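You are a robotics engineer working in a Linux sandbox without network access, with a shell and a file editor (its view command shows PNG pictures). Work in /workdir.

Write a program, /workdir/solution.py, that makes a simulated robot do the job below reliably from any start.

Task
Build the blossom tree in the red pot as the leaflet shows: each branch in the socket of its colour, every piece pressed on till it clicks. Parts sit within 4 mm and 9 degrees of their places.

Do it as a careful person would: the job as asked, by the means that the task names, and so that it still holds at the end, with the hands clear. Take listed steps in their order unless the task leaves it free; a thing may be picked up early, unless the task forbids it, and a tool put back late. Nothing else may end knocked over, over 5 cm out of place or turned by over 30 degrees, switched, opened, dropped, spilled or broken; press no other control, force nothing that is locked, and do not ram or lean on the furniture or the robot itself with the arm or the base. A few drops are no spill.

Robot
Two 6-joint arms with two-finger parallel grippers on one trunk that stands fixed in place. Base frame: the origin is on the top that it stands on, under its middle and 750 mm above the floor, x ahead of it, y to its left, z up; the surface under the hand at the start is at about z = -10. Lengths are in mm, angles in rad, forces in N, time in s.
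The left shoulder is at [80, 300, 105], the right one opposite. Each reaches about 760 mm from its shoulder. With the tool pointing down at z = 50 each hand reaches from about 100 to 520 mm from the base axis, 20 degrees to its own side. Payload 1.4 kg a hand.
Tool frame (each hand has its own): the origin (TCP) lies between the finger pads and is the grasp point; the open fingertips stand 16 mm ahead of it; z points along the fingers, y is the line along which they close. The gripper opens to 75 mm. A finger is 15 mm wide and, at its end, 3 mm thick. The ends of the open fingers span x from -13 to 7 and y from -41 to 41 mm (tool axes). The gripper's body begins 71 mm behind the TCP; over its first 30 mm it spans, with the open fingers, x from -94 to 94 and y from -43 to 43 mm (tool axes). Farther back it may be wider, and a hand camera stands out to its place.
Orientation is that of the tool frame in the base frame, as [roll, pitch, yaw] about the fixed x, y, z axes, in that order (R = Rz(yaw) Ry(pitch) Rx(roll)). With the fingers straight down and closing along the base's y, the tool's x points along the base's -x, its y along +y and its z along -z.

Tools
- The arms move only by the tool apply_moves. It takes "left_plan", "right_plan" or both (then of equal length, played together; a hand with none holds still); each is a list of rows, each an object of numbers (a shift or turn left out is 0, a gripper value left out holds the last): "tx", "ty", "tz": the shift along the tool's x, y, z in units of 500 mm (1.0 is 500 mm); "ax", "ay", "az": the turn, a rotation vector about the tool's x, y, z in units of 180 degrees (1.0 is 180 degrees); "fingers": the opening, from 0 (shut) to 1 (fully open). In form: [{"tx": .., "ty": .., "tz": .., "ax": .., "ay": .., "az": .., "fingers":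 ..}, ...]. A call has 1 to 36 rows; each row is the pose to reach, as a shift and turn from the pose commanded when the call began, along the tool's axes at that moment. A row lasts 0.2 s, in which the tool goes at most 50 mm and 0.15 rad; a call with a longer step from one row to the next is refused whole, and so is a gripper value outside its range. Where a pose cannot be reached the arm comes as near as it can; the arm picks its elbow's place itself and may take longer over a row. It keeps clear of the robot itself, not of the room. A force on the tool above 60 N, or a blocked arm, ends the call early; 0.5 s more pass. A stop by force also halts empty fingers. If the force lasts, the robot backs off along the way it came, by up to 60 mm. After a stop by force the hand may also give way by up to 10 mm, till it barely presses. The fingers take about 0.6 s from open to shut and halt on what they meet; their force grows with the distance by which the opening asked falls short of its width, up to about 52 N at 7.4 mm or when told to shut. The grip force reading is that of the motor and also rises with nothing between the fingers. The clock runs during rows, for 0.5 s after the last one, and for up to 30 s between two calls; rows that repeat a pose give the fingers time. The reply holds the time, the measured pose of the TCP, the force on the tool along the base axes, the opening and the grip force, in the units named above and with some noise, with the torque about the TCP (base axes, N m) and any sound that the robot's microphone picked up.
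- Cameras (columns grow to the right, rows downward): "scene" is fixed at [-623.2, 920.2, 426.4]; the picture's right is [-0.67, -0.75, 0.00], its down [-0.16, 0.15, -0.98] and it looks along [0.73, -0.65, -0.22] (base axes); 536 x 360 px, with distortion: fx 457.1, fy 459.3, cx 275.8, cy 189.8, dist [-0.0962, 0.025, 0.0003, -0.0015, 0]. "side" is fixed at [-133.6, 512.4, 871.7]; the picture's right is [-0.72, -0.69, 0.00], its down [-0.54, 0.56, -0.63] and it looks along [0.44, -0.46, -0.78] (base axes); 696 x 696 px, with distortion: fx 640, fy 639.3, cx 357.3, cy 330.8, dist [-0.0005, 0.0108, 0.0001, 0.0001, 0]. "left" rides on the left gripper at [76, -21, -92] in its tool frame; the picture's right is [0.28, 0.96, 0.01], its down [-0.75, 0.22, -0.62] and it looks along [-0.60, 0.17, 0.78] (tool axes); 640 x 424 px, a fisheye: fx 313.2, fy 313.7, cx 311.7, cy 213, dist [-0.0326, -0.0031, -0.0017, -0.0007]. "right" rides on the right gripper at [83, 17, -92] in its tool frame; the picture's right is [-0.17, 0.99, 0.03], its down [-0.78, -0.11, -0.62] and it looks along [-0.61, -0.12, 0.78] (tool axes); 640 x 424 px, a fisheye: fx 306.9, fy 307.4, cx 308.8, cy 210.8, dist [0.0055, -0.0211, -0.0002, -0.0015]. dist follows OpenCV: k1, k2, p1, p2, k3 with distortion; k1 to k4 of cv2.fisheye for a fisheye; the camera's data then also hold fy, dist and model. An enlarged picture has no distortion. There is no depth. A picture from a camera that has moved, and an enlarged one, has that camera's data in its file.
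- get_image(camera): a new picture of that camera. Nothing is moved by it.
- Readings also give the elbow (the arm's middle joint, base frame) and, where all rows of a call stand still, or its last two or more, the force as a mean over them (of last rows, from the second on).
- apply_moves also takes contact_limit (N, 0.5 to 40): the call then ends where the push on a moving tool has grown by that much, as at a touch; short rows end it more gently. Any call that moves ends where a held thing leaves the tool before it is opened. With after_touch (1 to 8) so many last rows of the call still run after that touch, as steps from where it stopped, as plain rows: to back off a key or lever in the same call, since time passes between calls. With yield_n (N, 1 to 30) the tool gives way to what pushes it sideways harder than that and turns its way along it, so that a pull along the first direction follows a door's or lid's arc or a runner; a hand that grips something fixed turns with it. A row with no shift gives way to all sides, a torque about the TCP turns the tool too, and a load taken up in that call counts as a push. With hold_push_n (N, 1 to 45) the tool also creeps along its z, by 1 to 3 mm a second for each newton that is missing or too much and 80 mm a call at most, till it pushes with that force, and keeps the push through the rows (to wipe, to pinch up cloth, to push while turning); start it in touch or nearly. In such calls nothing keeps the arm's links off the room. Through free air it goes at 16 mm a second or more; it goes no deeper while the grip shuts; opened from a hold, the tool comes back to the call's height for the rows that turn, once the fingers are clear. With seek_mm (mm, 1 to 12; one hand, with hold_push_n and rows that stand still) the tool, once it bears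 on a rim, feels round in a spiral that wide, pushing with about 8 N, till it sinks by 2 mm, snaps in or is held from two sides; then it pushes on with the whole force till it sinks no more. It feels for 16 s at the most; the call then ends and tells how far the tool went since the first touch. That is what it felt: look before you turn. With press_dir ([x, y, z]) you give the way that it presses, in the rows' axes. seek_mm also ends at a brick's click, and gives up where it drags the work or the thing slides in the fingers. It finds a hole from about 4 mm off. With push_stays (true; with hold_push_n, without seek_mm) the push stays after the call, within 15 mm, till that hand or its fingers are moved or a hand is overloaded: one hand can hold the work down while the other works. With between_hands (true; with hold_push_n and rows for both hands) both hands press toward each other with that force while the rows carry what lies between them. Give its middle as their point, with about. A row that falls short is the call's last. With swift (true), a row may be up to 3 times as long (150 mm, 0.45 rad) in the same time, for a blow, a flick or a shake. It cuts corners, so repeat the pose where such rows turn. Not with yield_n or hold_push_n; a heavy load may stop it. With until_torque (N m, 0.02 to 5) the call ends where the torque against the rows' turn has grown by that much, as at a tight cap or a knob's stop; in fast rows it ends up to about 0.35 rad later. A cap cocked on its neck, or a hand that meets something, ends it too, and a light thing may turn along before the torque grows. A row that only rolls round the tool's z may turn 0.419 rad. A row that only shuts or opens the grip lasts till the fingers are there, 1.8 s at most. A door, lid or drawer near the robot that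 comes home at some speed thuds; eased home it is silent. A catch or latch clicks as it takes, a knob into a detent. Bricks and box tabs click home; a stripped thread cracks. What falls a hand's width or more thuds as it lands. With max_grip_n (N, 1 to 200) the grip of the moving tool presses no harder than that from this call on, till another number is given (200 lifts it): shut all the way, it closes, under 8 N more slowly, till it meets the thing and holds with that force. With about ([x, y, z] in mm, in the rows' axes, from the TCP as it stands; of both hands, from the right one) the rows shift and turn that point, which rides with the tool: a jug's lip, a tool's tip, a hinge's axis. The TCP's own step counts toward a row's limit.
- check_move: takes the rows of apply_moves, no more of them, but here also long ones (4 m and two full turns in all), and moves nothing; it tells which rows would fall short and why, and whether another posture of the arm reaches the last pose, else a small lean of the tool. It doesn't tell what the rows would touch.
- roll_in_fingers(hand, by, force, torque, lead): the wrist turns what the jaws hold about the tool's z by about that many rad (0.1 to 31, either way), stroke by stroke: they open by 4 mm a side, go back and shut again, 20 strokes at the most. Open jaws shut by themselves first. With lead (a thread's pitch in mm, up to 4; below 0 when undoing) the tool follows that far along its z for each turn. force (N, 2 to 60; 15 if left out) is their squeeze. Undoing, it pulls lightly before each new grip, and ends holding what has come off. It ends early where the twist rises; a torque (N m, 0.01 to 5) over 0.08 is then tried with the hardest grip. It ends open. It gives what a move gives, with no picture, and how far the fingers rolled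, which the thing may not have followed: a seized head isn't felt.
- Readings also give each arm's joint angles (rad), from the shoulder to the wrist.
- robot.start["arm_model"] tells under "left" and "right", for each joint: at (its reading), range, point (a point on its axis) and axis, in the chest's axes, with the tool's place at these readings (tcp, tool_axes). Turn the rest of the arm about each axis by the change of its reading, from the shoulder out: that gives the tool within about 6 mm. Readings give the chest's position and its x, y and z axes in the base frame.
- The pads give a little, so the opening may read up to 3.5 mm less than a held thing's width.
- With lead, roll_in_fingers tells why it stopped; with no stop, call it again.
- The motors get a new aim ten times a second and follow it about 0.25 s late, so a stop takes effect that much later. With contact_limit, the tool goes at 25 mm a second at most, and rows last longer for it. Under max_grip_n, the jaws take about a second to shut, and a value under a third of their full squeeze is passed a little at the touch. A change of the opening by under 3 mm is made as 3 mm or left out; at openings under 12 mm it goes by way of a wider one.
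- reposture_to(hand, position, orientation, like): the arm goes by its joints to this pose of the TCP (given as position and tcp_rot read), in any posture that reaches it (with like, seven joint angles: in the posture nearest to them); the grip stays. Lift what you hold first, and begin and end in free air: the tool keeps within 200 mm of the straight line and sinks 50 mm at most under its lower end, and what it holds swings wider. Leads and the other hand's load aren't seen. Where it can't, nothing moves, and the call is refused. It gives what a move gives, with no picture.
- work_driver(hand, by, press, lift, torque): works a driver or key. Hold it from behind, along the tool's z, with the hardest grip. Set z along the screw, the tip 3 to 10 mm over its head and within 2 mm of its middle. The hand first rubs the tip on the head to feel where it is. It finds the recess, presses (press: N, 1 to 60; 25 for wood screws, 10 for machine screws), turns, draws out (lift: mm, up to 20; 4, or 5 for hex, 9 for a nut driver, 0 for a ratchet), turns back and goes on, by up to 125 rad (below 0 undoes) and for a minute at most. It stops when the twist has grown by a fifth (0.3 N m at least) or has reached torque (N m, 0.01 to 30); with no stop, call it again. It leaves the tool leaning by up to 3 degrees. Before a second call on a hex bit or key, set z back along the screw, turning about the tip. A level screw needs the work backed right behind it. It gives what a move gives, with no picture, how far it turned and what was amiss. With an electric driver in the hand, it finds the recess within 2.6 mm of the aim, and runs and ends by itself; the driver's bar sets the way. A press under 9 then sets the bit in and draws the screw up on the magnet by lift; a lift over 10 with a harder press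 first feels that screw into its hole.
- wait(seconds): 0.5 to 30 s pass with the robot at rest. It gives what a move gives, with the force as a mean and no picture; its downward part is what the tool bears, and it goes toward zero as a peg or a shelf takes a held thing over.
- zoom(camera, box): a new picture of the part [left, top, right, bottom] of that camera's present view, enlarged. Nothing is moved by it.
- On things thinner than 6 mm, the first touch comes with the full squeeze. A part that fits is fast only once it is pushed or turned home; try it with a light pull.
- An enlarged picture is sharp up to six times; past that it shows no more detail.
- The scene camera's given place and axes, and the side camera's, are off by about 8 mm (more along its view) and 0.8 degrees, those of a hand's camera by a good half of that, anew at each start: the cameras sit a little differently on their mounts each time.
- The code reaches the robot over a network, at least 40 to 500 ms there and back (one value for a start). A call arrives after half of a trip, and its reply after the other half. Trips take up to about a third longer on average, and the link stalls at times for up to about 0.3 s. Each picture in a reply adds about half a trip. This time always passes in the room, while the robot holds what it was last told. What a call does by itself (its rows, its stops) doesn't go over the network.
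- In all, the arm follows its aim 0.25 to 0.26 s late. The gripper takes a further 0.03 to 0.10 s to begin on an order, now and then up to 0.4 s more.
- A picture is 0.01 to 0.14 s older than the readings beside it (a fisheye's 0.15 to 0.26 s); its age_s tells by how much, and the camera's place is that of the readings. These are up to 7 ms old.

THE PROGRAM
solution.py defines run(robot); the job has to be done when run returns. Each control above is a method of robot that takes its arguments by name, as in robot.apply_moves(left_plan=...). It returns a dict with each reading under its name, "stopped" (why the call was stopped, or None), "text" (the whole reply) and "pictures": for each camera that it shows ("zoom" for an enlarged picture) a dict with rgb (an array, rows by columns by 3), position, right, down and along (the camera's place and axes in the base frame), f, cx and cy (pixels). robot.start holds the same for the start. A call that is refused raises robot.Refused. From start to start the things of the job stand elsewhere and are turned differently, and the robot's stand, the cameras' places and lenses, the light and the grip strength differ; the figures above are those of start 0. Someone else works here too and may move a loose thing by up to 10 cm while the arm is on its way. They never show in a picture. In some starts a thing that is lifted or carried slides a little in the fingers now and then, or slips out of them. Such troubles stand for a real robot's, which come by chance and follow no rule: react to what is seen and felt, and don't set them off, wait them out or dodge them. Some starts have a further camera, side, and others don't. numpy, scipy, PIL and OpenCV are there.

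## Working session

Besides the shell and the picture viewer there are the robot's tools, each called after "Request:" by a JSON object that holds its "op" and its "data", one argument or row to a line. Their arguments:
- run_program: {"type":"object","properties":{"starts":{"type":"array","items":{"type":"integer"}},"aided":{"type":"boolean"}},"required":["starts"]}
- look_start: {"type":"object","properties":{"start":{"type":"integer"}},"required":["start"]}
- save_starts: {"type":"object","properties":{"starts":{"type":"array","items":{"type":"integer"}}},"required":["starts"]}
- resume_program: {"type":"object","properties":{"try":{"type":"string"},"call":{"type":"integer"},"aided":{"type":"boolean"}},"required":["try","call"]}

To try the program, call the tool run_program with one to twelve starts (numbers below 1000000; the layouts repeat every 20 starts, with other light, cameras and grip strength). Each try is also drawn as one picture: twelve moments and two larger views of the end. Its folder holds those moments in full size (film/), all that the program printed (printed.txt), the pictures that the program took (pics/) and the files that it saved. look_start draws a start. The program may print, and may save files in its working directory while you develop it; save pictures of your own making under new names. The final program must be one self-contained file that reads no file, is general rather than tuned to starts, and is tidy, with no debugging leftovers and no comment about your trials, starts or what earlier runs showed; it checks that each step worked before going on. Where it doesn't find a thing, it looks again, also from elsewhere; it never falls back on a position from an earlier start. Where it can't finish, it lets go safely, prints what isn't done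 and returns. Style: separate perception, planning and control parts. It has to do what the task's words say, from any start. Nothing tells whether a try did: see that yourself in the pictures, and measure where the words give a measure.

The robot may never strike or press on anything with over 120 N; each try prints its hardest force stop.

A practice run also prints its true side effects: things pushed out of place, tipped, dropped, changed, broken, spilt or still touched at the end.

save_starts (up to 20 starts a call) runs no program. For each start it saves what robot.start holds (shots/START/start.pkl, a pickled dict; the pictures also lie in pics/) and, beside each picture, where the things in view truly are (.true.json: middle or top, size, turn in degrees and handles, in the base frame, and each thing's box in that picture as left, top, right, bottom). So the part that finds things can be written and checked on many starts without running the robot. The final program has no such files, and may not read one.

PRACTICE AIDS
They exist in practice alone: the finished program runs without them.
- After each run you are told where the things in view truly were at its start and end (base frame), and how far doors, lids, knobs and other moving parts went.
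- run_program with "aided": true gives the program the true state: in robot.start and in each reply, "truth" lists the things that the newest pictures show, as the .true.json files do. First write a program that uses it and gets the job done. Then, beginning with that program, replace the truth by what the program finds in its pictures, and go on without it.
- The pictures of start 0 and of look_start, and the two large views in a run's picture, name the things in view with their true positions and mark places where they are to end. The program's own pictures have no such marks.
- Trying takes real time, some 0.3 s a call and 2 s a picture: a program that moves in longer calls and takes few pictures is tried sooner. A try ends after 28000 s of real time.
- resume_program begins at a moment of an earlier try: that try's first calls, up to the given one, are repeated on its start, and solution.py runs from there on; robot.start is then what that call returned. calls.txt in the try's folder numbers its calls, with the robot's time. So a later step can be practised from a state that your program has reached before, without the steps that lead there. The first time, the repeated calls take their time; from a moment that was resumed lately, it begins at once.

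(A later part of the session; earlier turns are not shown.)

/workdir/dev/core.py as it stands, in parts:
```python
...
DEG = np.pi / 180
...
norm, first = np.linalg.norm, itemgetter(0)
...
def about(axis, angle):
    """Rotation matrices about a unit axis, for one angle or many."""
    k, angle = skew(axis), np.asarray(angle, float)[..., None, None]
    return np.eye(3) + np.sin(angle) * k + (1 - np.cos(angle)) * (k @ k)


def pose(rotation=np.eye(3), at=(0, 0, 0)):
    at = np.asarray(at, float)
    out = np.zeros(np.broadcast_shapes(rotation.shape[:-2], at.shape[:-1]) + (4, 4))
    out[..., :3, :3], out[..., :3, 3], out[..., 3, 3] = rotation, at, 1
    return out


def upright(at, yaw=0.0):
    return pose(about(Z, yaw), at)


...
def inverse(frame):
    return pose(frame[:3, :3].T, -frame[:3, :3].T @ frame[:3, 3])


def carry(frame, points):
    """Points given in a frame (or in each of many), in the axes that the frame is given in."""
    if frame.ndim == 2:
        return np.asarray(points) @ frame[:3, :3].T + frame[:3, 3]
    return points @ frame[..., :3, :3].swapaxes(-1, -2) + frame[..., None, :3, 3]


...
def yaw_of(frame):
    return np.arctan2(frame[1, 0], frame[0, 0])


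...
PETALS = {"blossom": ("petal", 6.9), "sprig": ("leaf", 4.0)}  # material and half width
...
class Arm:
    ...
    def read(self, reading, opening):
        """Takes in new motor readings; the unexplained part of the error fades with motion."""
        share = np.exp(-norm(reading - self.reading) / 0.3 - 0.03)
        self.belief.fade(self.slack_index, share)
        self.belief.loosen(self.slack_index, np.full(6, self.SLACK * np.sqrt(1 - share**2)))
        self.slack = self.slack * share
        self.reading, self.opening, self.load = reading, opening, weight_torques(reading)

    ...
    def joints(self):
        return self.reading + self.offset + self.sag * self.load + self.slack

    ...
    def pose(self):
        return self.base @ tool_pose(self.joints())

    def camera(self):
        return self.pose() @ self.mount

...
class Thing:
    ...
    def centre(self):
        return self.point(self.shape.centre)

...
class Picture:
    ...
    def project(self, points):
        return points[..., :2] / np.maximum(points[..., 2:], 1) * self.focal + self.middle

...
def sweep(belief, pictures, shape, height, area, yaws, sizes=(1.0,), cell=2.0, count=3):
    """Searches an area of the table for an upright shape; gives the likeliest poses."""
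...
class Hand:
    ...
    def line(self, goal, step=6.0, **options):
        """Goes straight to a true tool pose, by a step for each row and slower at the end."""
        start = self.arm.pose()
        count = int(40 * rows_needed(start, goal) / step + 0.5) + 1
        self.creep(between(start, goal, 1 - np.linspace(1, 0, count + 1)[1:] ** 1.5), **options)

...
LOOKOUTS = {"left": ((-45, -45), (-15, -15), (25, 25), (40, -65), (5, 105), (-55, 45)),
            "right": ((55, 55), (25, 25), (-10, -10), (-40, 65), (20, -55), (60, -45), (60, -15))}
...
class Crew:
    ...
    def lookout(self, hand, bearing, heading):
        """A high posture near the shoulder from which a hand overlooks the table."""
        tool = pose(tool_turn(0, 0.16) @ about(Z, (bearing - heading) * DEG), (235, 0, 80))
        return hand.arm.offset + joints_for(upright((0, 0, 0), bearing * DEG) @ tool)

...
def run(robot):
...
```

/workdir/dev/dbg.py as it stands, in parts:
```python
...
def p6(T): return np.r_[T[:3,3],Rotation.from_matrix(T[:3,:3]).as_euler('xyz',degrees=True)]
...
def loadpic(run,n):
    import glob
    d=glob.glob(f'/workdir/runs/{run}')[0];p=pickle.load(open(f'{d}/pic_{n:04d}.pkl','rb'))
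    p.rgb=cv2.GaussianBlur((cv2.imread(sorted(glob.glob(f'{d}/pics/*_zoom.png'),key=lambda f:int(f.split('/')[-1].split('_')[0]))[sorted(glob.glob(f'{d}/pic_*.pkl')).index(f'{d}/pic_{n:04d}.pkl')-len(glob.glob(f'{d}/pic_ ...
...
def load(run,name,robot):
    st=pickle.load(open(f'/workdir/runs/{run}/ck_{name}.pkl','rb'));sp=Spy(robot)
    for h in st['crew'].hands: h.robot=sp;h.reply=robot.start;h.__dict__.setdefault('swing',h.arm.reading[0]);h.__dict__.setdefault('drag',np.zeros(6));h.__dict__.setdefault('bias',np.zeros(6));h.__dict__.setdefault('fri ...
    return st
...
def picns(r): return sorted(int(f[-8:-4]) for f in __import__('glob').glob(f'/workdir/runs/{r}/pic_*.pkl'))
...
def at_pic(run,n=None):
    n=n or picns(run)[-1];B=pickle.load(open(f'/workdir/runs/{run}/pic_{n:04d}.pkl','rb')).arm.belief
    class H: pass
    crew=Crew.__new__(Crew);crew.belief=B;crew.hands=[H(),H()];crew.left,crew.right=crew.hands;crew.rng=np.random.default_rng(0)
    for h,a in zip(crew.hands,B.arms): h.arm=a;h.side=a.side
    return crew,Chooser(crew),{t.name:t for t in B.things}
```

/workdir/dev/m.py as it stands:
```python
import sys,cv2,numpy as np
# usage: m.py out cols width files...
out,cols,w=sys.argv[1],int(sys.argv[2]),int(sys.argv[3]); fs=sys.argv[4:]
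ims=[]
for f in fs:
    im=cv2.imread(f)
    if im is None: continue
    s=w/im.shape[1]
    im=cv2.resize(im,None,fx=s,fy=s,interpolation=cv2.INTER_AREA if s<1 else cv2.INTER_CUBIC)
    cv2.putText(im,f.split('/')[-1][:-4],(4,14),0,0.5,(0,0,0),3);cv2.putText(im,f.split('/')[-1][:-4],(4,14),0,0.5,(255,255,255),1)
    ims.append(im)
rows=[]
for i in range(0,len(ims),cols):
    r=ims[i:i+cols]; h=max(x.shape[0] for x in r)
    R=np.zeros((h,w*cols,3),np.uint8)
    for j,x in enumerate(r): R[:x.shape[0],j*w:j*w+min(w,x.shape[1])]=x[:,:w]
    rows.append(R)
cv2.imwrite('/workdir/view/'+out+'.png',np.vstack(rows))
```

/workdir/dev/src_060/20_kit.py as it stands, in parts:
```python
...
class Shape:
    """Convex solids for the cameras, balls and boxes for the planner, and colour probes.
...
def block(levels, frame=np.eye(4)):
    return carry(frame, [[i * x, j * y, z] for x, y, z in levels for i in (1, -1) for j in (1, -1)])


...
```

View /workdir/view/a.png

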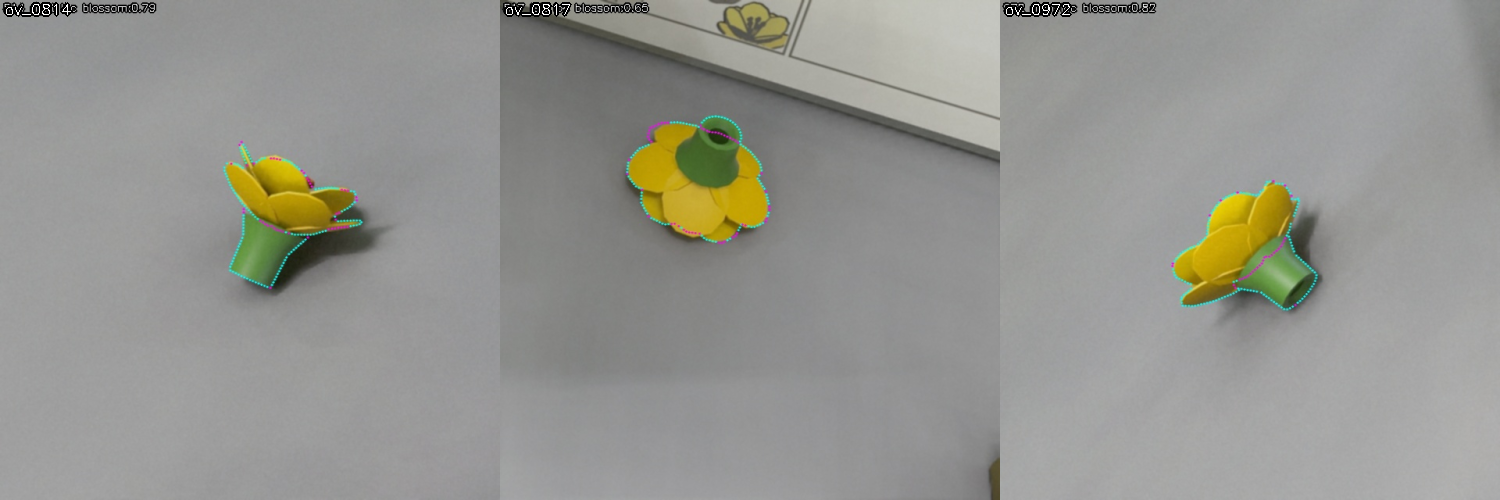

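```bash
cd /workdir/dev; cat > q.py <<'E'
from dbg import *
import json,glob
names=set()
for f in glob.glob('/workdir/shots/*/pics/*.true.json'):
    d=json.load(open(f))
    for t in (d if isinstance(d,list) else d.get('things',d)): names.add(t['name'] if isinstance(t,dict) else t)
print(names)
crew,ch,th=at_pic('060_start489',892)
B=crew.belief
for i,(m,h) in enumerate(B.fixtures): print(i,p6(m),h)
for f in B.things:
    if f.name in PETALS and f.holder is None: print(p6(f.pose()),f.centre(),[round(float(norm(np.maximum(abs(carry(inverse(m),f.centre()))-h,0))),1) for m,h in B.fixtures])
E
python3 q.py; ls ../shots | head -50 | tr '\n' ' '; ls ../shots/9/pics; cat tru.py; cat leafcheck.py
```

```text
{'green banded branch', 'blue banded branch', 'green leaf sprig', 'red banded branch', 'yellow blossom', 'white banded branch', 'tree trunk'}
0 [-67.5   0.  325.    0.    0.    0. ] [132.5  65.  375. ]
1 [ 60.    0.  -12.5   0.    0.    0. ] [ 45.  410.   37.5]
2 [384.6  152.28  -2.74   0.     0.     5.34] [27. 38. 20.]
3 [643.96 -54.48  83.51   0.    14.     5.34] [150. 350. 170.]
4 [798.77 341.65 447.26   0.     0.     5.34] [ 170. 1050.  470.]
5 [311.3  936.36   9.76   0.     0.     5.34] [300.  412.5  32.5]
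6 [507.87 982.36 132.26   0.     0.     5.34] [100. 385. 155.]
7 [237.68 469.37  -3.48   0.     0.   -85.42] [23.5 50.  22.5]
8 [336.97 340.52  -3.53   0.     0.   -85.29] [23.5 50.  22.5]
9 [328.19 476.58  -3.37   0.     0.   -85.28] [23.5 50.  22.5]
10 [246.27 335.13  -3.34   0.     0.   -84.88] [23.5 50.  22.5]
[ 480.   -254.      3.43    0.      0.      0.  ] [ 480.85 -254.     14.54] [456.8, 375.9, 376.8, 8.9, 202.0, 788.5, 844.5, 729.5, 582.5, 718.4, 598.7]
[ 456.8   245.55    3.     48.32   76.8  -141.74] [445.86 247.49   3.85] [422.3, 340.9, 66.7, 0.0, 190.1, 285.9, 342.2, 255.9, 93.3, 219.9, 162.9]
0 1 10 11 12 13 14 15 16 17 18 19 2 3 4 5 6 7 8 9 000_left.json
000_left.png
000_left.true.json
000_right.json
000_right.png
000_right.true.json
000_scene.json
000_scene.png
000_scene.true.json
000_side.json
000_side.png
000_side.true.json
import json,glob,numpy as np
def truth(n):
    out={}
    for f in glob.glob(f'/workdir/shots/{n}/**/*.true.json',recursive=True):
        d=json.load(open(f))
        for t in (d if isinstance(d,list) else d.get('things',[])):
            m=t['centre'];out[t['name'],tuple(m)]=t
    return list(out.values())
import cv2,glob,json,sys,numpy as np
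from multiprocessing import Pool
ref=cv2.resize(cv2.imread('/workdir/view/leaf.png'),(440,344),interpolation=cv2.INTER_AREA)
def job(d):
    sift=cv2.SIFT_create();k0,d0=sift.detectAndCompute(ref,None);best=(0,ref*0)
    fs=[f for f in sorted(glob.glob(d+'/pics/*_zoom.json')) if int(f.split('/')[-1].split('_')[0])<104]
    for f in [f for f in fs if json.load(open(f))['position'][1]<0 and json.load(open(f))['f']<400]:
        im=cv2.imread(f[:-4]+'png');k,de=sift.detectAndCompute(im,None)
        m=[a for a,b in cv2.BFMatcher().knnMatch(de,d0,k=2) if a.distance<.75*b.distance]
        if len(m)<12: continue
        H,i=cv2.findHomography(np.float32([k[a.queryIdx].pt for a in m]),np.float32([k0[a.trainIdx].pt for a in m]),cv2.RANSAC,3)
        if H is not None and i.sum()>best[0]: best=(i.sum(),cv2.warpPerspective(im,H,(440,344),flags=cv2.INTER_CUBIC))
    im=best[1];im=np.clip(im*(235/np.maximum(np.percentile(im.reshape(-1,3),85,0),1)),0,255).astype(np.uint8)
    cv2.putText(im,d.split('start')[-1],(300,22),0,.7,(255,0,0),2);return im
if __name__=='__main__':
    ims=[ref]+Pool(2).map(job,[f'/workdir/runs/{sys.argv[1]}_start{n}' for n in sys.argv[2:]]);ims+=[ref*0]*(-len(ims)%3)
    cv2.imwrite('/workdir/view/a.png',np.vstack([np.hstack(ims[i:i+3]) for i in range(0,len(ims),3)]))
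```

```bash
cd /workdir/dev; cat > leafpose.py <<'E'
from dbg import *
import glob,sys
from scipy.optimize import least_squares
from multiprocessing import Pool
ref=cv2.resize(cv2.imread('/workdir/view/leaf.png'),(440,344),interpolation=cv2.INTER_AREA)
def job(run):
    sift=cv2.SIFT_create();k0,d0=sift.detectAndCompute(ref,None)
    b=load(run,'0',NoRobot)['b'];B=b.belief;obs=[];T=b.todo[0].thing.pose();T=upright(T[:3,3],yaw_of(T))
    for n in [n for n in picns(run) if 25<n<100]:
        p=loadpic(run,n)
        if p.size.max()/2/abs(p.project(np.array([.1,0,1.]))-p.project(np.array([0,0,1.])))[0]/10<.6: continue
        im=np.clip(p.rgb[...,::-1],0,255).astype(np.uint8);k,de=sift.detectAndCompute(im,None)
        m=[a for a,c in cv2.BFMatcher().knnMatch(de,d0,k=2) if a.distance<.75*c.distance]
        if len(m)<12: continue
        u=np.float32([k[a.queryIdx].pt for a in m]);v=np.float32([k0[a.trainIdx].pt for a in m]);H,i=cv2.findHomography(u,v,cv2.RANSAC,3)
        if H is None or i.sum()<14 or len(set(map(tuple,v[i[:,0]>0].round())))<10: continue
        arm=next(a for a in B.arms if a.side==p.arm.side);arm.read(p.reading,p.opening);p.rgb=None
        obs.append((p,inverse(arm.camera())@T,u[i[:,0]>0],v[i[:,0]>0]))
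    def pts(x,v): return carry(pose(about(Z,x[3])@about(Y,x[4]),x[:3]),np.c_[0*v[:,0],(220-v[:,0])*x[5],(344-v[:,1])*x[6]])
    if len(obs)<2: return f'{run} few'
    r=least_squares(lambda x:np.concatenate([(p.project(carry(C,pts(x,v)))-u).ravel() for p,C,u,v in obs]),[80,-100,0,0,.5,1,1],loss='soft_l1');x=r.x
    return f'{run} L{int(run.split("start")[1])%20} n{len(obs)} rms{np.std(r.fun):.1f} foot{x[:3].round()} yaw{x[3]/DEG:.0f} lean{x[4]/DEG:.0f} size{440*x[5]:.0f}x{344*x[6]:.0f} scale{B.scale:.3f}'
if __name__=='__main__':
    print('\n'.join(Pool(2).map(job,[d.split('/')[-1] for a in sys.argv[1:] for d in sorted(glob.glob(f'/workdir/runs/{a}'))])))
E
timeout 560 python3 leafpose.py '060_*' '059_start*21[3-9]'; rm -f ../view/a.png; python3 m.py a 1 600 ../view/leaf.png
```

```text
060_start300 L0 n17 rms1.2 foot[  86. -250.  -19.] yaw-2 lean30 size419x300 scale1.004
060_start321 L1 n26 rms1.9 foot[  48. -104.  -20.] yaw-1 lean30 size423x304 scale1.011
060_start342 L2 n20 rms1.2 foot[ 58. -66. -18.] yaw-4 lean30 size435x312 scale0.945
060_start363 L3 n25 rms1.2 foot[ 85. -62. -18.] yaw4 lean30 size450x324 scale0.960
060_start384 L4 n19 rms0.9 foot[ 112. -203.  -20.] yaw1 lean30 size399x288 scale0.958
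060_start405 L5 n20 rms1.1 foot[  75. -164.  -21.] yaw6 lean30 size408x294 scale1.037
060_start426 L6 n13 rms0.7 foot[  95. -211.  -20.] yaw-7 lean30 size439x317 scale1.040
060_start447 L7 n13 rms1.1 foot[ 112. -229.  -21.] yaw-7 lean30 size393x284 scale1.061
060_start468 L8 n21 rms1.1 foot[ 93. -48. -18.] yaw-9 lean30 size402x289 scale0.954
060_start489 L9 n25 rms1.2 foot[ 89. -28. -19.] yaw-8 lean30 size426x307 scale0.977
060_start510 L10 n25 rms1.1 foot[121. -66. -21.] yaw2 lean30 size410x296 scale1.041
060_start531 L11 n18 rms1.1 foot[  88. -197.  -20.] yaw1 lean30 size393x283 scale1.033
059_start10216 L16 n22 rms1.2 foot[  81. -129.  -18.] yaw4 lean30 size451x325 scale0.971
059_start11217 L17 n23 rms1.2 foot[ 92. -86. -20.] yaw-10 lean30 size432x310 scale0.985
059_start12219 L19 n20 rms1.0 foot[105. -98. -18.] yaw-12 lean30 size400x289 scale0.947
059_start8213 L13 n17 rms1.1 foot[ 110. -121.  -18.] yaw1 lean30 size447x321 scale0.951
059_start9214 L14 n16 rms1.0 foot[  86. -270.  -19.] yaw5 lean30 size426x306 scale1.013
```

View /workdir/view/a.png

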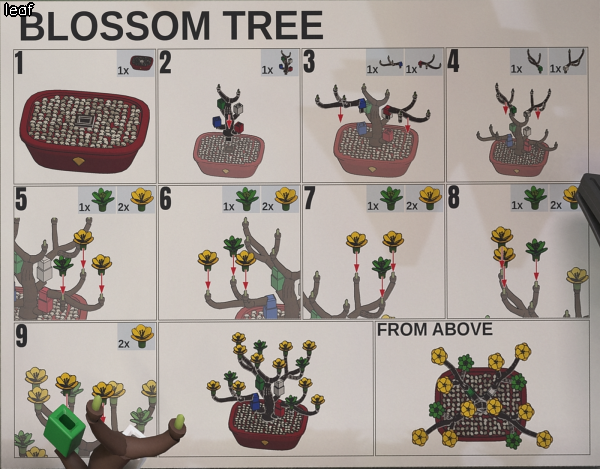

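```bash
cd /workdir/dev; cat > q.py <<'E'
from dbg import *
crew,ch,th=at_pic('060_start489',754)
B=crew.belief;a=B.arms[0]
print(a.reading,p6(a.pose()))
for f in B.things:
    if f.name in PETALS and f.holder is None: print(p6(f.pose()))
a.read(np.array([-0.92,0.42,-0.68,0.73,0.26,-0.65]),20);print(p6(a.pose()))
E
python3 q.py; sed -n '750,760p' ../runs/060_start489/calls.txt | cut -c1-330; ls ../runs/060_start489/ov_07[4-9]*; grep -n "def sweep" -A42 ../src/30_perception.py
```

```text
[-1.06  0.74 -0.43  0.86  0.3  -0.68] [ 332.1  -128.99   39.4  -179.41   24.72  163.62]
[ 406.   -234.      2.51    0.      0.      0.  ]
[ 400.   -180.      2.51    0.      0.      0.  ]
[ 405.8  -129.38  308.02 -138.84   48.01 -167.02]
750 1672.4 s apply_moves
751 1673.4 s apply_moves
752 1675.2 s apply_moves
753 1676.8 s apply_moves
754 1676.8 s zoom
755 1680.0 s apply_moves
756 1680.8 s reposture_to
757 1686.5 s apply_moves
758 1689.9 s apply_moves
759 1690.0 s zoom
760 1692.5 s apply_moves
../runs/060_start489/ov_0744.jpg
../runs/060_start489/ov_0746.jpg
../runs/060_start489/ov_0749.jpg
../runs/060_start489/ov_0754.jpg
../runs/060_start489/ov_0759.jpg
../runs/060_start489/ov_0761.jpg
../runs/060_start489/ov_0763.jpg
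../runs/060_start489/ov_0765.jpg
../runs/060_start489/ov_0767.jpg
../runs/060_start489/ov_0769.jpg
../runs/060_start489/ov_0770.jpg
../runs/060_start489/ov_0773.jpg
../runs/060_start489/ov_0775.jpg
../runs/060_start489/ov_0777.jpg
../runs/060_start489/ov_0779.jpg
../runs/060_start489/ov_0781.jpg
../runs/060_start489/ov_0783.jpg
../runs/060_start489/ov_0786.jpg
../runs/060_start489/ov_0788.jpg
../runs/060_start489/ov_0790.jpg
../runs/060_start489/ov_0792.jpg
../runs/060_start489/ov_0794.jpg
../runs/060_start489/ov_0796.jpg
../runs/060_start489/ov_0798.jpg
555:def sweep(belief, pictures, shape, height, area, yaws, sizes=(1.0,), cell=2.0, count=3):
556-    """Searches an area of the table for an upright shape; gives the likeliest poses."""
557-    points = np.array([point for point, _, _ in shape.probes])
558-    margin = int(norm(points[:, :2], axis=1).max() * belief.scale * max(sizes) / cell) + 2
559-    grid = flat_grid(area, cell, margin * cell) + (belief.table + belief.scale * height) * Z
560-    views = Views(belief, pictures)
561-
562-    @cache
563-    def layer(material, z):
564-        return cv2.GaussianBlur(views.likeness(material, grid + z * Z, 0.3), (0, 0), 0.7)
565-
566-    places, found = grid[margin:-margin, margin:-margin], []
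567-    rows, columns = places.shape[:2]
568-    best, best_yaw = np.full((rows, columns), -np.inf), np.zeros((rows, columns))
569-    for yaw in yaws:
570-        for size in sizes:
571-            score = np.zeros((rows, columns), np.float32)
572-            placed = belief.scale * size * points @ about(Z, yaw).T
573-            for (x, y, z), (_, material, weight) in zip(placed, shape.probes):
574-                i, j = margin + round(x / cell), margin + round(y / cell)
575-                score += weight * layer(material, 3 * round(z / 3))[i:i + rows, j:j + columns]
576-            best_yaw[score > best] = yaw
577-            best = np.maximum(best, score)
578-    for _ in range(count):
579-        peak = np.unravel_index(best.argmax(), best.shape)
580-        found.append(upright(places[peak], best_yaw[peak]))
581-        best[norm(places - places[peak], axis=2) < 22] = -np.inf
582-    return found
583-
584-
585-def hunt(belief, pictures, shape, area, room, rng, cell=4.0, count=6):
586-    """Searches the vacant room over an area for wood in any pose; gives the likeliest poses."""
587-    points, materials, weights = map(np.array, zip(*shape.probes))
588-    points, middle = belief.scale * points, pose(at=belief.scale * shape.centre)
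589-    views, heights = Views(belief, pictures), belief.table + np.arange(0, 180, cell)
590-    grid = flat_grid(area, cell) + heights[:, None, None, None] * Z
591-    free = np.array([room(level.reshape(-1, 3)) > 2 for level in grid]).reshape(grid.shape[:3])
592-    clouds = {material: free * [views.likeness(material, level, 1.0) ** 2 for level in grid]
593-              for material in set(materials)}
594-
595-    def rate(frames, blur):
596-        cells = np.moveaxis((carry(frames, points) - grid[0, 0, 0]) / cell, -1, 0)[[2, 0, 1]]
597-        total = 0
```

```bash
cd /workdir/dev; ls ../runs/060_start489/film | tr '\n' ' '; rm -f ../view/a.png; python3 m.py a 3 500 $(ls ../runs/060_start489/film/* | sed -n '9,11p') ../runs/060_start489/ov_0759.jpg ../runs/060_start489/ov_0761.jpg ../runs/060_start489/ov_0763.jpg
```

```text
00_0s.png 01_55s.png 02_123s.png 03_203s.png 04_373s.png 05_528s.png 06_825s.png 07_1077s.png 08_1328s.png 09_1642s.png 10_1927s.png 11_2353s.png 
```

View /workdir/view/a.png

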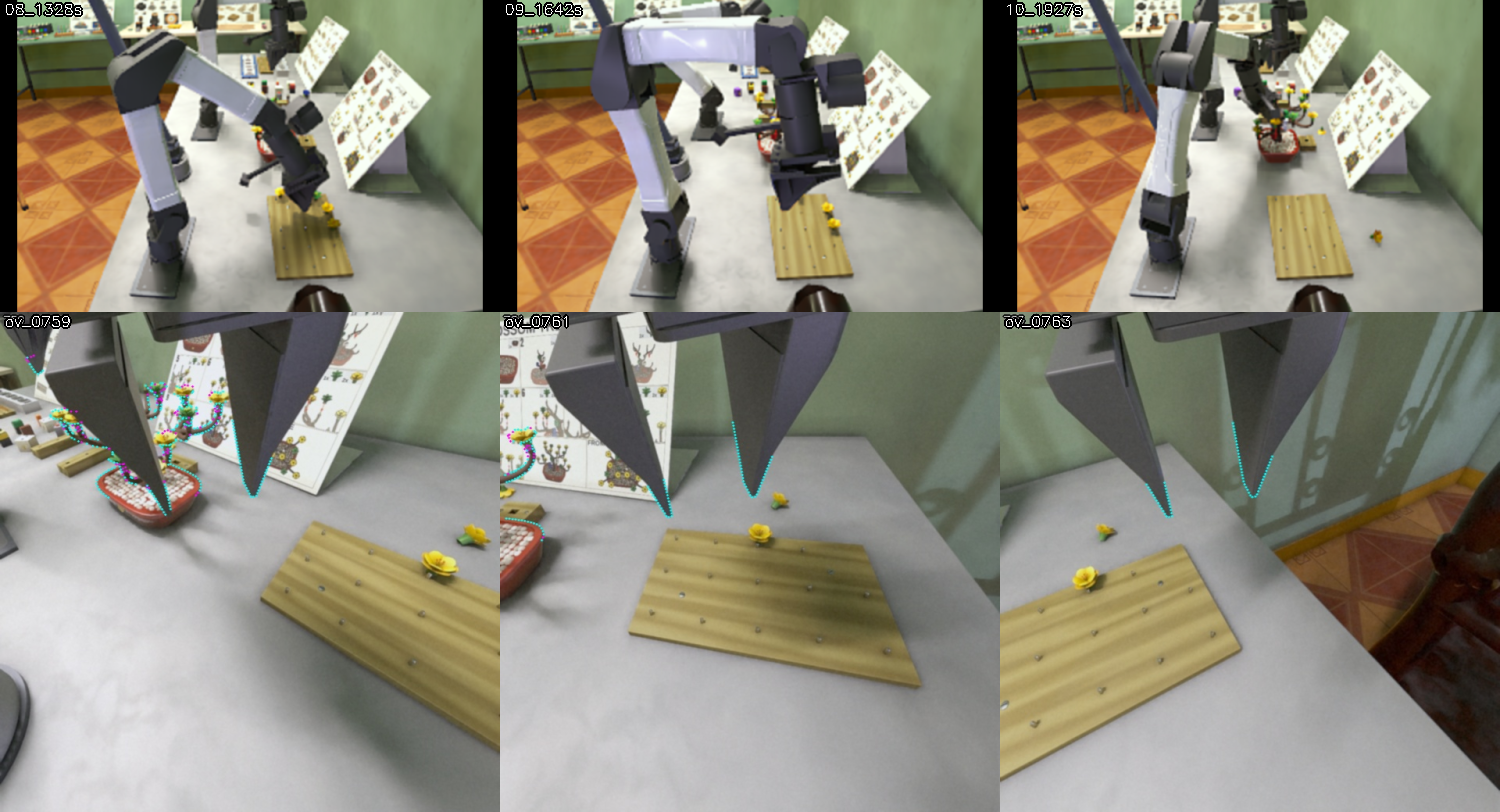

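```bash
cd /workdir; sed -n 1,60p src/20_kit.py; grep -n "^def likeness" -B14 -A22 src/30_perception.py; grep -n "^class Views" -A36 src/30_perception.py; grep -n "^def box" -A8 src/00_geometry.py src/*.py | head -12
```

```text
# ======================================================================================
# The kit's shapes, at nominal size; the true size is one common factor that is measured
# ======================================================================================

# How each material looks: hue and its tolerance (degrees), least and most saturation, least and
# most brightness.
HUES = {
    "bark": (18, 16, 0.25, 0.6, 0, 115), "pin": (72, 16, 0.35, 0.85, 50, 999),
    "red": (358, 17, 0.45, 1, 0, 999), "blue": (222, 22, 0.45, 1, 0, 999),
    "green": (130, 24, 0.42, 1, 0, 999), "white": (0, 180, 0, 0.14, 110, 999),
    "stem": (95, 28, 0.42, 1, 0, 130), "petal": (49, 12, 0.6, 1, 0, 999),
    "leaf": (112, 26, 0.45, 1, 0, 999), "dark": (25, 40, 0, 0.5, 0, 90),
    "finger": (0, 180, 0, 0.15, 0, 90),
}
MATERIALS = list(HUES) + ["robot", "plain"]  # the last two only hide what lies behind them
PLAIN = MATERIALS.index("plain")


class Shape:
    """Convex solids for the cameras, balls and boxes for the planner, and colour probes.

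    A probe (point, material, weight) tells what a search should or should not see at a point.
    """

    def __init__(self, solids, balls=(), boxes=(), probes=()):
        self.materials = np.array([MATERIALS.index(material) for material, _ in solids])
        self.points = np.vstack([points for _, points in solids])
        self.starts = np.cumsum([0] + [len(points) for _, points in solids])
        self.centre = (self.points.min(0) + self.points.max(0)) / 2
        self.size = 2 * norm(self.points - self.centre, axis=1).max()
        self.balls = np.vstack(balls) if len(balls) else np.zeros((0, 4))
        self.boxes, self.probes = list(boxes), list(probes)


def lathe(profile, at=(0, 0, 0)):
    return np.vstack([1.008 * r * ring(20) + z * Z for r, z in profile]) + at


def block(levels, frame=np.eye(4)):
    return carry(frame, [[i * x, j * y, z] for x, y, z in levels for i in (1, -1) for j in (1, -1)])


def oval(levels, count=72):
    rim = ring(count) / norm(ring(count), 3.94, axis=1, keepdims=True)
    return np.vstack([rim * [x, y, 0] + z * Z for x, y, z in levels])


def box(low, high):
    """A box for the planner: its middle's frame and its half sizes."""
    return pose(at=np.add(low, high) / 2), np.subtract(high, low) / 2


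def balls_at(centres, radius):
    return np.c_[centres, np.full(len(centres), radius)]


def limb_curve(knots):
    return CubicSpline(np.linspace(0, 1, len(knots)), knots)


236-    """Channel gains that make the commonest tint, that of table and fingers, a middle grey."""
237-    pixels = np.asarray(rgb, float)[::16, ::16].reshape(-1, 3) + 1
238-    pixels = pixels[(pixels.max(1) < 250) & (pixels.min(1) > 0.45 * pixels.max(1))]
239-    tints = pixels / pixels.mean(1, keepdims=True)
240-    alike = cdist(tints, tints) < 0.07
241-    grey = alike[alike.sum(1).argmax()]
242-    return np.sqrt(130 / np.percentile(pixels[grey], 60)) / np.median(tints[grey], 0)
243-
244-
245-def sample(image, pixels):
246-    return cv2.remap(image, pixels.astype(np.float32), None, cv2.INTER_LINEAR,
247-                     borderMode=cv2.BORDER_REPLICATE)
248-
249-
250:def likeness(rgb, look):
251-    """From 0 to 1, how much colours look like a material."""
252-    hue, saturation, value = cv2.split(cv2.cvtColor(rgb + 2, cv2.COLOR_RGB2HSV))
253-    middle, tolerance, pale, deep, dim, bright = np.moveaxis(np.asarray(look, np.float32), -1, 0)
254-    faults = [(abs((hue - middle + 180) % 360 - 180) - tolerance) / 12,
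255-              np.maximum(pale - saturation, saturation - deep) / 0.14,
256-              np.maximum(dim - value, value - bright) / 40]
257-    return np.exp(-sum(np.maximum(fault, 0) ** 2 for fault in faults))
258-
259-
260-def contrast(change):
261-    grey = change.mean(-1)
262-    return np.sqrt(grey**2 + 3 * ((change - grey[..., None]) ** 2).sum(-1))
263-
264-
265-def edge_score(slope, inner, outer):
266-    """Rates an edge by its contrast and by the material's being on its inner side only."""
267-    return slope / (slope + 8) * (inner - 0.6 * np.minimum(inner, outer))
268-
269-
270-class Outline:
271-    """Visible points of the outline of a thing or of an arm's fingertips, in its own frame."""
272-
526:class Views:
527-    """Pictures from several places, which tell how much points in the room look like a material."""
528-
529-    def __init__(self, belief, pictures):
530-        self.views = []
531-        for picture in pictures:
532-            with belief.imagining():
533-                picture.arm.read(picture.reading, picture.opening)
534-                numbers, solids = paint(belief, picture)
535-                clear = np.float32([isinstance(s[1], Thing) for s in solids] + [True])[numbers]
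536-                clear[[0, -1]] = clear[:, [0, -1]] = 0
537-                self.views.append((picture, inverse(picture.arm.camera()), clear))
538-
539-    def likeness(self, material, grid, distrust):
540-        """Points that few pictures show count the less, the greater the distrust."""
541-        total, seen = 0, distrust
542-        for picture, to_camera, clear in self.views:
543-            pixels = picture.project(carry(to_camera, grid))
544-            shown = sample(clear, pixels)
545-            total = total + shown * likeness(sample(picture.rgb, pixels), HUES[material]) ** 2
546-            seen = seen + shown
547-        return total / seen
548-
549-
550-def flat_grid(area, cell, margin=0.0):
551-    xs, ys = (np.arange(low - margin, high + margin, cell) for low, high in area)
552-    return np.stack(np.meshgrid(xs, ys, 0.0, indexing="ij"), -1)[:, :, 0]
553-
554-
555-def sweep(belief, pictures, shape, height, area, yaws, sizes=(1.0,), cell=2.0, count=3):
556-    """Searches an area of the table for an upright shape; gives the likeliest poses."""
557-    points = np.array([point for point, _, _ in shape.probes])
558-    margin = int(norm(points[:, :2], axis=1).max() * belief.scale * max(sizes) / cell) + 2
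559-    grid = flat_grid(area, cell, margin * cell) + (belief.table + belief.scale * height) * Z
560-    views = Views(belief, pictures)
561-
562-    @cache
src/20_kit.py:48:def box(low, high):
src/20_kit.py-49-    """A box for the planner: its middle's frame and its half sizes."""
src/20_kit.py-50-    return pose(at=np.add(low, high) / 2), np.subtract(high, low) / 2
src/20_kit.py-51-
src/20_kit.py-52-
src/20_kit.py-53-def balls_at(centres, radius):
src/20_kit.py-54-    return np.c_[centres, np.full(len(centres), radius)]
src/20_kit.py-55-
src/20_kit.py-56-
```

```bash
cd /workdir/dev; cat > q.py <<'E'
from dbg import *
im=cv2.resize(cv2.imread('/workdir/view/leaf.png'),(1260,909),interpolation=cv2.INTER_AREA)
for u in range(-200,201,20):
    x=int((210-u)*3);cv2.line(im,(x,0),(x,909),(255,0,0),1);cv2.putText(im,str(u),(x+2,12),0,.4,(0,0,255),1)
for v in range(0,301,20):
    y=int((303-v)*3);cv2.line(im,(0,y),(1260,y),(255,0,0),1);cv2.putText(im,str(v),(0,y-2),0,.4,(0,0,255),1)
cv2.imwrite('/workdir/view/a.png',im)
E
rm -f ../view/a.png; python3 q.py
```

```text
(no output)
```

View /workdir/view/a.png

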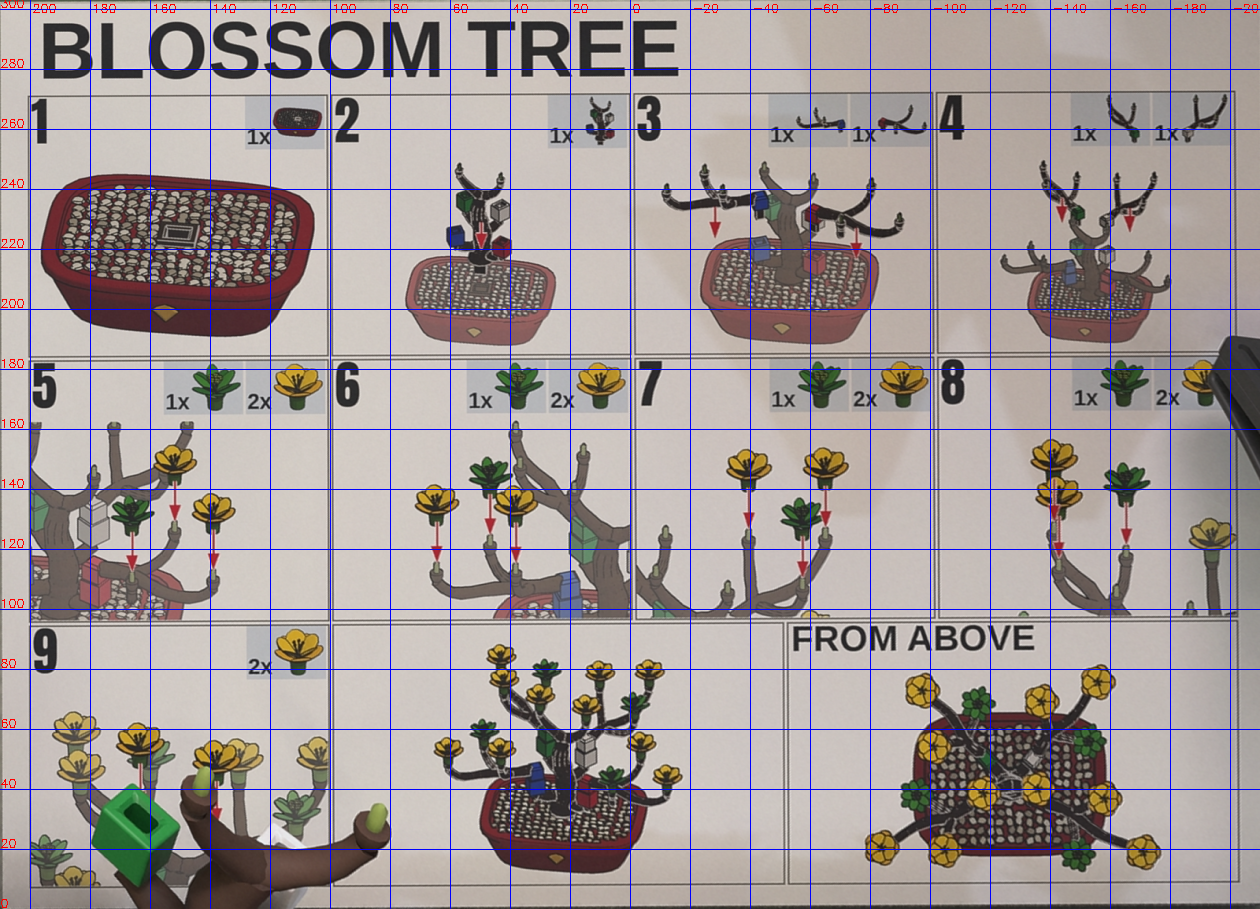

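```bash
cd /workdir/dev; cat >> ../src/20_kit.py <<'E'


LEAFLET_LEAN, LEAFLET_HALF_WIDTH, LEAFLET_LENGTH = 30 * DEG, 235.0, 335.0  # at its largest
# Where it shows pots and blossoms: to the left of its middle, and up from its foot.
LEAFLET_PRINT = {
    "red": [(180, 203), (165, 199), (140, 198), (125, 203), (60, 195), (-60, 195), (-160, 195),
            (38, 19), (10, 18)],
    "petal": [(111, 176), (10, 176), (-91, 176), (-191, 177), (111, 87), (164, 56), (138, 51),
              (-97, 73), (-137, 69), (-156, 75), (-118, 38), (-136, 39), (-158, 37), (-84, 20),
              (-105, 19), (-171, 19)]}


def leaflet_shape():
    """The origin is in the middle of its foot; it leans back along x."""
    lean = pose(about(Y, LEAFLET_LEAN))
    sheet = block([(1, LEAFLET_HALF_WIDTH, 0), (1, LEAFLET_HALF_WIDTH, LEAFLET_LENGTH)], lean)
    probes = [(carry(lean, (0, left, up + above)), colour, weight)
              for colour, marks in LEAFLET_PRINT.items() for left, up in marks
              for above, weight in ((0, 1.0), (16, -1.0))]
    return Shape([("plain", sheet)], probes=probes)
E
python3 build.py; cat > q.py <<'E'
from dbg import *
import glob,sys
from multiprocessing import Pool
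GT={300:(86,-250,-2),321:(48,-104,-1),342:(58,-66,-4),363:(85,-62,4),384:(112,-203,1),405:(75,-164,6),426:(95,-211,-7),447:(112,-229,-7),468:(93,-48,-9),489:(89,-28,-8),510:(121,-66,2),531:(88,-197,1),10216:(81,-129,4),11217:(92,-86,-10),12219:(105,-98,-12),8213:(110,-121,1),9214:(86,-270,5)}
def job(n):
    run=f'0{60 if n<999 else 59}_start{n}'
    b=load(run,'0',NoRobot)['b'];B=b.belief;T=b.todo[0].thing.pose();T=upright(T[:3,3],yaw_of(T));P=[]
    for k in [k for k in picns(run) if 25<k<104]:
        p=loadpic(run,k);p.arm=next(a for a in B.arms if a.side==p.arm.side);h=b.crew.hands[p.arm.side=='right']
        p.arm.read(p.reading,p.opening)
        if min(norm(b.crew.lookout(h,*l)-p.arm.joints()) for l in LOOKOUTS[h.side])<.12: P.append(p)
    out=f'{n}'
    for Q in (P,[p for p in P if p.arm.side=='left']):
        t=time.time();F=sweep(B,Q,leaflet_shape(),0,((380,620),(-330,280)),np.arange(-36,37,3)*DEG,np.linspace(.85,1.15,7),4.,1)[0]
        x=p6(inverse(T)@F);out+=f' | {len(Q)} {(x[[0,1,5]]-GT[n]).round()} {time.time()-t:.0f}s'
    return out+f' {p6(F)[[0,1,5]]}'
print('\n'.join(Pool(2).map(job,GT)))
E
timeout 570 python3 q.py
```

```text
300 | 13 [ 6.  0. -2.] 3s | 6 [ 6. -4. -2.] 1s [504. -98.   0.]
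321 | 13 [ 7.  1. -2.] 3s | 6 [ 8. -7. -2.] 1s [456. -22.  -6.]
342 | 13 [ 2.  2. -1.] 3s | 6 [ 5. -2. -1.] 1s [448.  98.   3.]
363 | 13 [ 3.  1. -1.] 3s | 6 [ 6. -4. -1.] 1s [504.  98.   9.]
384 | 13 [ 4. -1.  0.] 3s | 6 [ 8. -5.  0.] 1s [ 508. -118.    0.]
405 | 13 [ 3.  1. -0.] 3s | 6 [ 2. -3. -0.] 2s [416. -90.   6.]
426 | 13 [ 7. -2.  1.] 3s | 6 [12. -9.  1.] 1s [ 456. -218.  -18.]
447 | 13 [ 5.  2. -1.] 3s | 6 [-108.   -5.   -4.] 2s [ 380. -198.  -21.]
468 | 13 [ 5. -7.  1.] 3s | 6 [10. -4. -2.] 1s [476. 178.   3.]
489 | 13 [ 7. -0. -1.] 3s | 6 [ 7. -0. -1.] 1s [484. 134.  -3.]
510 | 13 [8. 1. 1.] 3s | 6 [ 8. -3.  1.] 1s [544.  62.   3.]
531 | 19 [ 9.  0. -1.] 5s | 12 [ 8. -3. -1.] 3s [508.  50.  15.]
10216 | 13 [ 6.  4. -1.] 3s | 6 [ 8. -5. -1.] 1s [492.  82.  15.]
11217 | 13 [ 4. -2. -1.] 3s | 6 [ 4. -2. -1.] 1s [468. 114.   0.]
12219 | 13 [ 2.  5. -2.] 3s | 6 [  9. -10.  -2.] 1s [496. -58. -24.]
8213 | 13 [ 4.  2. -0.] 3s | 6 [ 3. -2. -0.] 1s [500.  62.   6.]
9214 | 13 [ 7. -1. -1.] 3s | 6 [ 7. -9. -1.] 1s [ 472. -154.    3.]
```

```bash
cd /workdir; sed -n 1,75p src/30_perception.py | grep -v '^$' | head -66; grep -n "^class Thing" -A72 src/30_perception.py | cut -d- -f2- | grep -v '^$'; grep -n "^def paint" -A24 src/30_perception.py | cut -d- -f2-;  grep -n "^def colour_share" -A14 src/30_perception.py | cut -d- -f2-; sed -n 612,638p src/30_perception.py
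```

```text
# ======================================================================================
# Perception: one Kalman filter holds the errors of both arms and the poses of all things.
# It is fed by the outlines of the things in the pictures of the hands' cameras.
# ======================================================================================
class Belief:
    """What is known of the arms and the things, with the covariance of its errors."""
    def __init__(self):
        self.cov = np.zeros((0, 0))
        self.scale, self.scale_index = 1.0, self.reserve([0.05]).start
        self.table, self.table_index = -5.0, self.reserve([6.0]).start
        self.arms, self.things, self.fixtures = [], [], []
        self.pegs = np.zeros((0, 3))  # on which the flowers stand at first
        self.clicks = 0  # how many have been heard
    def reserve(self, spreads):
        old = len(self.cov)
        self.cov = np.pad(self.cov, (0, len(spreads)))
        self.cov[old:, old:] = np.diag(np.square(spreads))
        return slice(old, len(self.cov))
    def loosen(self, index, spreads):
        self.cov[index, index] += np.diag(np.square(spreads))
    def fade(self, index, share):
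        self.cov[index] *= share
        self.cov[:, index] *= share
    def nudge(self, step):
        self.scale += step[self.scale_index]
        self.table += step[self.table_index]
        for item in self.arms + self.things:
            item.nudge(step)
    def loose_near(self, point, radius):
        return [thing for thing in self.things
                if thing.is_loose() and norm((thing.centre() - point)[:2]) < radius]
    def snapshot(self):
        items = [(item, dict(vars(item))) for item in self.arms + self.things]
        return [(self, dict(vars(self), cov=self.cov.copy()))] + items
    def restore(self, snapshot):
        for item, state in snapshot:
            vars(item).update(state)
        self.cov = self.cov.copy()
    @contextmanager
    def imagining(self):
        """Whatever is changed in the belief meanwhile is undone afterwards."""
        before = self.snapshot()
        try:
            yield
        finally:
            self.restore(before)
    def solve(self, rows, weight, pull, taken):
        """One step of an iterated update; gives the whole correction and the new covariance."""
        spread = self.cov @ rows.T
        gain = spread @ np.linalg.inv(np.eye(len(rows)) + weight @ rows @ spread)
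        cov = self.cov - gain @ weight @ spread.T
        return gain @ (pull + weight @ rows @ taken), (cov + cov.T) / 2
class Arm:
    """Where an arm and its camera truly are, given what its motors read."""
    SLACK = 0.09 * DEG
    def __init__(self, belief, side, mount, reading):
        self.belief, self.side, self.reading = belief, side, reading
        self.base, self.mount, self.opening = pose(at=SHOULDERS[side]), mount, FULL_OPENING
        self.offset, self.slack, self.gains = np.zeros(6), np.zeros(6), np.ones(3)
133:class Thing:
    """A part whose pose is kept relative to its holder: the room (None), an arm or a part."""
    NOWHERE = pose(at=-500 * X)  # where it is out of the way till it is found
    def __init__(self, belief, name, shape):
        self.belief, self.name, self.shape = belief, name, shape
        self.holder, self.local, self.index = None, self.NOWHERE, belief.reserve(np.zeros(6))
        self.turn_known, self.taken_from = False, []
        belief.things.append(self)
    def nudge(self, step):
        self.local = self.local @ small_pose(step[self.index])
    def pose(self):
        return self.local if self.holder is None else self.holder.pose() @ self.local
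    def point(self, nominal):
        return carry(self.pose(), self.belief.scale * np.asarray(nominal, float))
    def centre(self):
        return self.point(self.shape.centre)
    def doubt(self):
        """How uncertain its place is against its holder, or against the hand that knows it best."""
        movers = [self.holder] if self.holder else self.belief.arms
        rows = [(adjoint(inverse(self.pose())) @ (self.motion() - m.motion()))[:3] for m in movers]
        return min(np.sqrt(np.diag(row @ self.belief.cov @ row.T).max()) for row in rows)
    def root(self):
        return self.holder.root() if isinstance(self.holder, Thing) else self
    def motion(self):
        size = (6, len(self.belief.cov))
        out = np.zeros(size) if self.holder is None else self.holder.motion()
        out[:, self.index] = adjoint(self.pose())
        return out
    def put(self, holder, local, spreads):
        self.holder, self.local = holder, local
        self.belief.fade(self.index, 0)
        self.belief.loosen(self.index, spreads)
    def forget(self):
        self.put(None, self.NOWHERE, np.zeros(6))
    def is_loose(self):
        return self.holder is None and norm(self.local - self.NOWHERE) > 100
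    def balls(self):
        return self.belief.scale * self.shape.balls
    def stand(self, frame, height, shift=4.0, spin=4 * DEG):
        """Sets it upright at a nominal height over the table."""
        belief, up, self.turn_known = self.belief, self.index.start + 2, False
        frame = raised(frame, belief.table + belief.scale * height - frame[2, 3])
        self.put(None, frame, [shift, shift, 0.5, 0.3 * DEG, 0.3 * DEG, spin])
        link = np.eye(len(belief.cov))
        link[up, belief.table_index], link[up, belief.scale_index] = 1, height
        belief.cov = link @ belief.cov @ link.T
    def hand_to(self, holder):
        """Changes the holder and keeps the pose."""
        frame, motion = self.pose(), self.motion()
        self.holder, self.local = holder, frame
        if holder is not None:
            self.local, motion = inverse(holder.pose()) @ frame, motion - holder.motion()
        link = np.eye(len(self.belief.cov))
        link[self.index] = adjoint(inverse(frame)) @ motion
        self.belief.cov = link @ self.belief.cov @ link.T
    def move_to(self, local):
        """Takes another pose in its holder, as uncertain in the holder's axes as before."""
285:def paint(belief, picture):
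    """Draws all solids from far to near; gives the map of their numbers and their outlines."""
    to_camera, solids = inverse(picture.arm.camera()), []
    items = [(thing, thing.shape, belief.scale) for thing in belief.things]
    items += [(arm, Shape(finger_solids(arm.opening)), 1.0) for arm in belief.arms]
    for owner, shape, scale in items:
        seen = carry(to_camera @ owner.pose(), scale * shape.points)
        pixels, starts = picture.project(seen).astype(np.float32), shape.starts[:-1]
        depths = norm(np.add.reduceat(seen, starts), axis=1) / np.diff(shape.starts)
        shown = ((np.minimum.reduceat(seen[:, 2], starts) > 5)
                 & (np.maximum.reduceat(pixels, starts) > 0).all(1)
                 & (np.minimum.reduceat(pixels, starts) < picture.size).all(1))
        for i in np.flatnonzero(shown):
            hull = starts[i] + cv2.convexHull(pixels[starts[i]:shape.starts[i + 1]],
                                              returnPoints=False)[:, 0]
            solids.append((depths[i], owner, shape.materials[i],
                           np.c_[pixels[hull], np.c_[shape.points[hull], np.ones(len(hull))]
                                 / seen[hull, 2:]]))
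    solids.sort(key=lambda solid: -solid[0])
    numbers = np.full(picture.rgb.shape[:2], -1, np.int32)
    for i, solid in enumerate(solids):
        cv2.fillConvexPoly(numbers, np.round(16 * solid[3][:, :2]).astype(np.int32), i, shift=4)
    return numbers, solids


354:def colour_share(belief, picture, thing, material):
    """How far the picture shows a material where the belief expects it on a thing."""
    numbers, solids = paint(belief, picture)
    family = [other for other in belief.things if other.root() is thing]
    own = [solid[1] in family and MATERIALS[solid[2]] == material for solid in solids]
    pixels = picture.rgb[np.array(own + [False])[numbers]]
    return likeness(pixels[None], HUES[material]).mean() if len(pixels) > 20 else 0.0


def find_edges(picture, outline, reach):
    """For each outline point: how far out along its normal the best edge lies, and its score."""
    steps = np.arange(-np.ceil(reach) - 3, np.ceil(reach) + 3.01, 0.5)
    normals = outline.normals[:, None]
    line = outline.pixels[:, None] + steps[:, None] * normals
    strip = np.mean([sample(picture.rgb, line + side * normals[..., ::-1] * [1, -1])
        scores = rate(trials, stride)
        frames = trials[np.arange(len(frames)), scores.argmax(1)][np.argsort(-scores.max(1))]
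    placed = carry(frames, points).reshape(len(frames), -1)
    repeated = np.tril(cdist(placed, placed) < 12 * np.sqrt(len(points)), -1).any(1)
    return frames[~repeated][:count]


def disc_mean(image, radius, at=(0, 0)):
    """The mean over a disc at an offset from each cell."""
    disc = np.float32(norm(np.moveaxis(np.mgrid[-16:17, -16:17], 0, -1) - at, axis=2) < radius)
    return cv2.filter2D(image, -1, disc / disc.sum())


def flower_scores(rgb, per_mm):
    """For each kind, how much a flower's colour stands out around each cell of a top view."""
    red, green, blue = cv2.split(rgb)
    tints = {"blossom": green - 1.5 * blue - np.maximum(3 * (green - red), red - green),
             "sprig": np.minimum(2 * (green - red), green - blue)}
    scores = []
    for kind in PETALS:
        tint = np.maximum(tints[kind], 0) / (blue + 25)
        middle = disc_mean(tint, 13 * per_mm)
        around = np.sort([disc_mean(tint, 5 * per_mm, 23 * per_mm * at[:2]) for at in ring(10)], 0)
        scores.append(np.maximum(middle - around[-4:].mean(0), 0) / (middle + 0.3))
    return np.array(scores)
```

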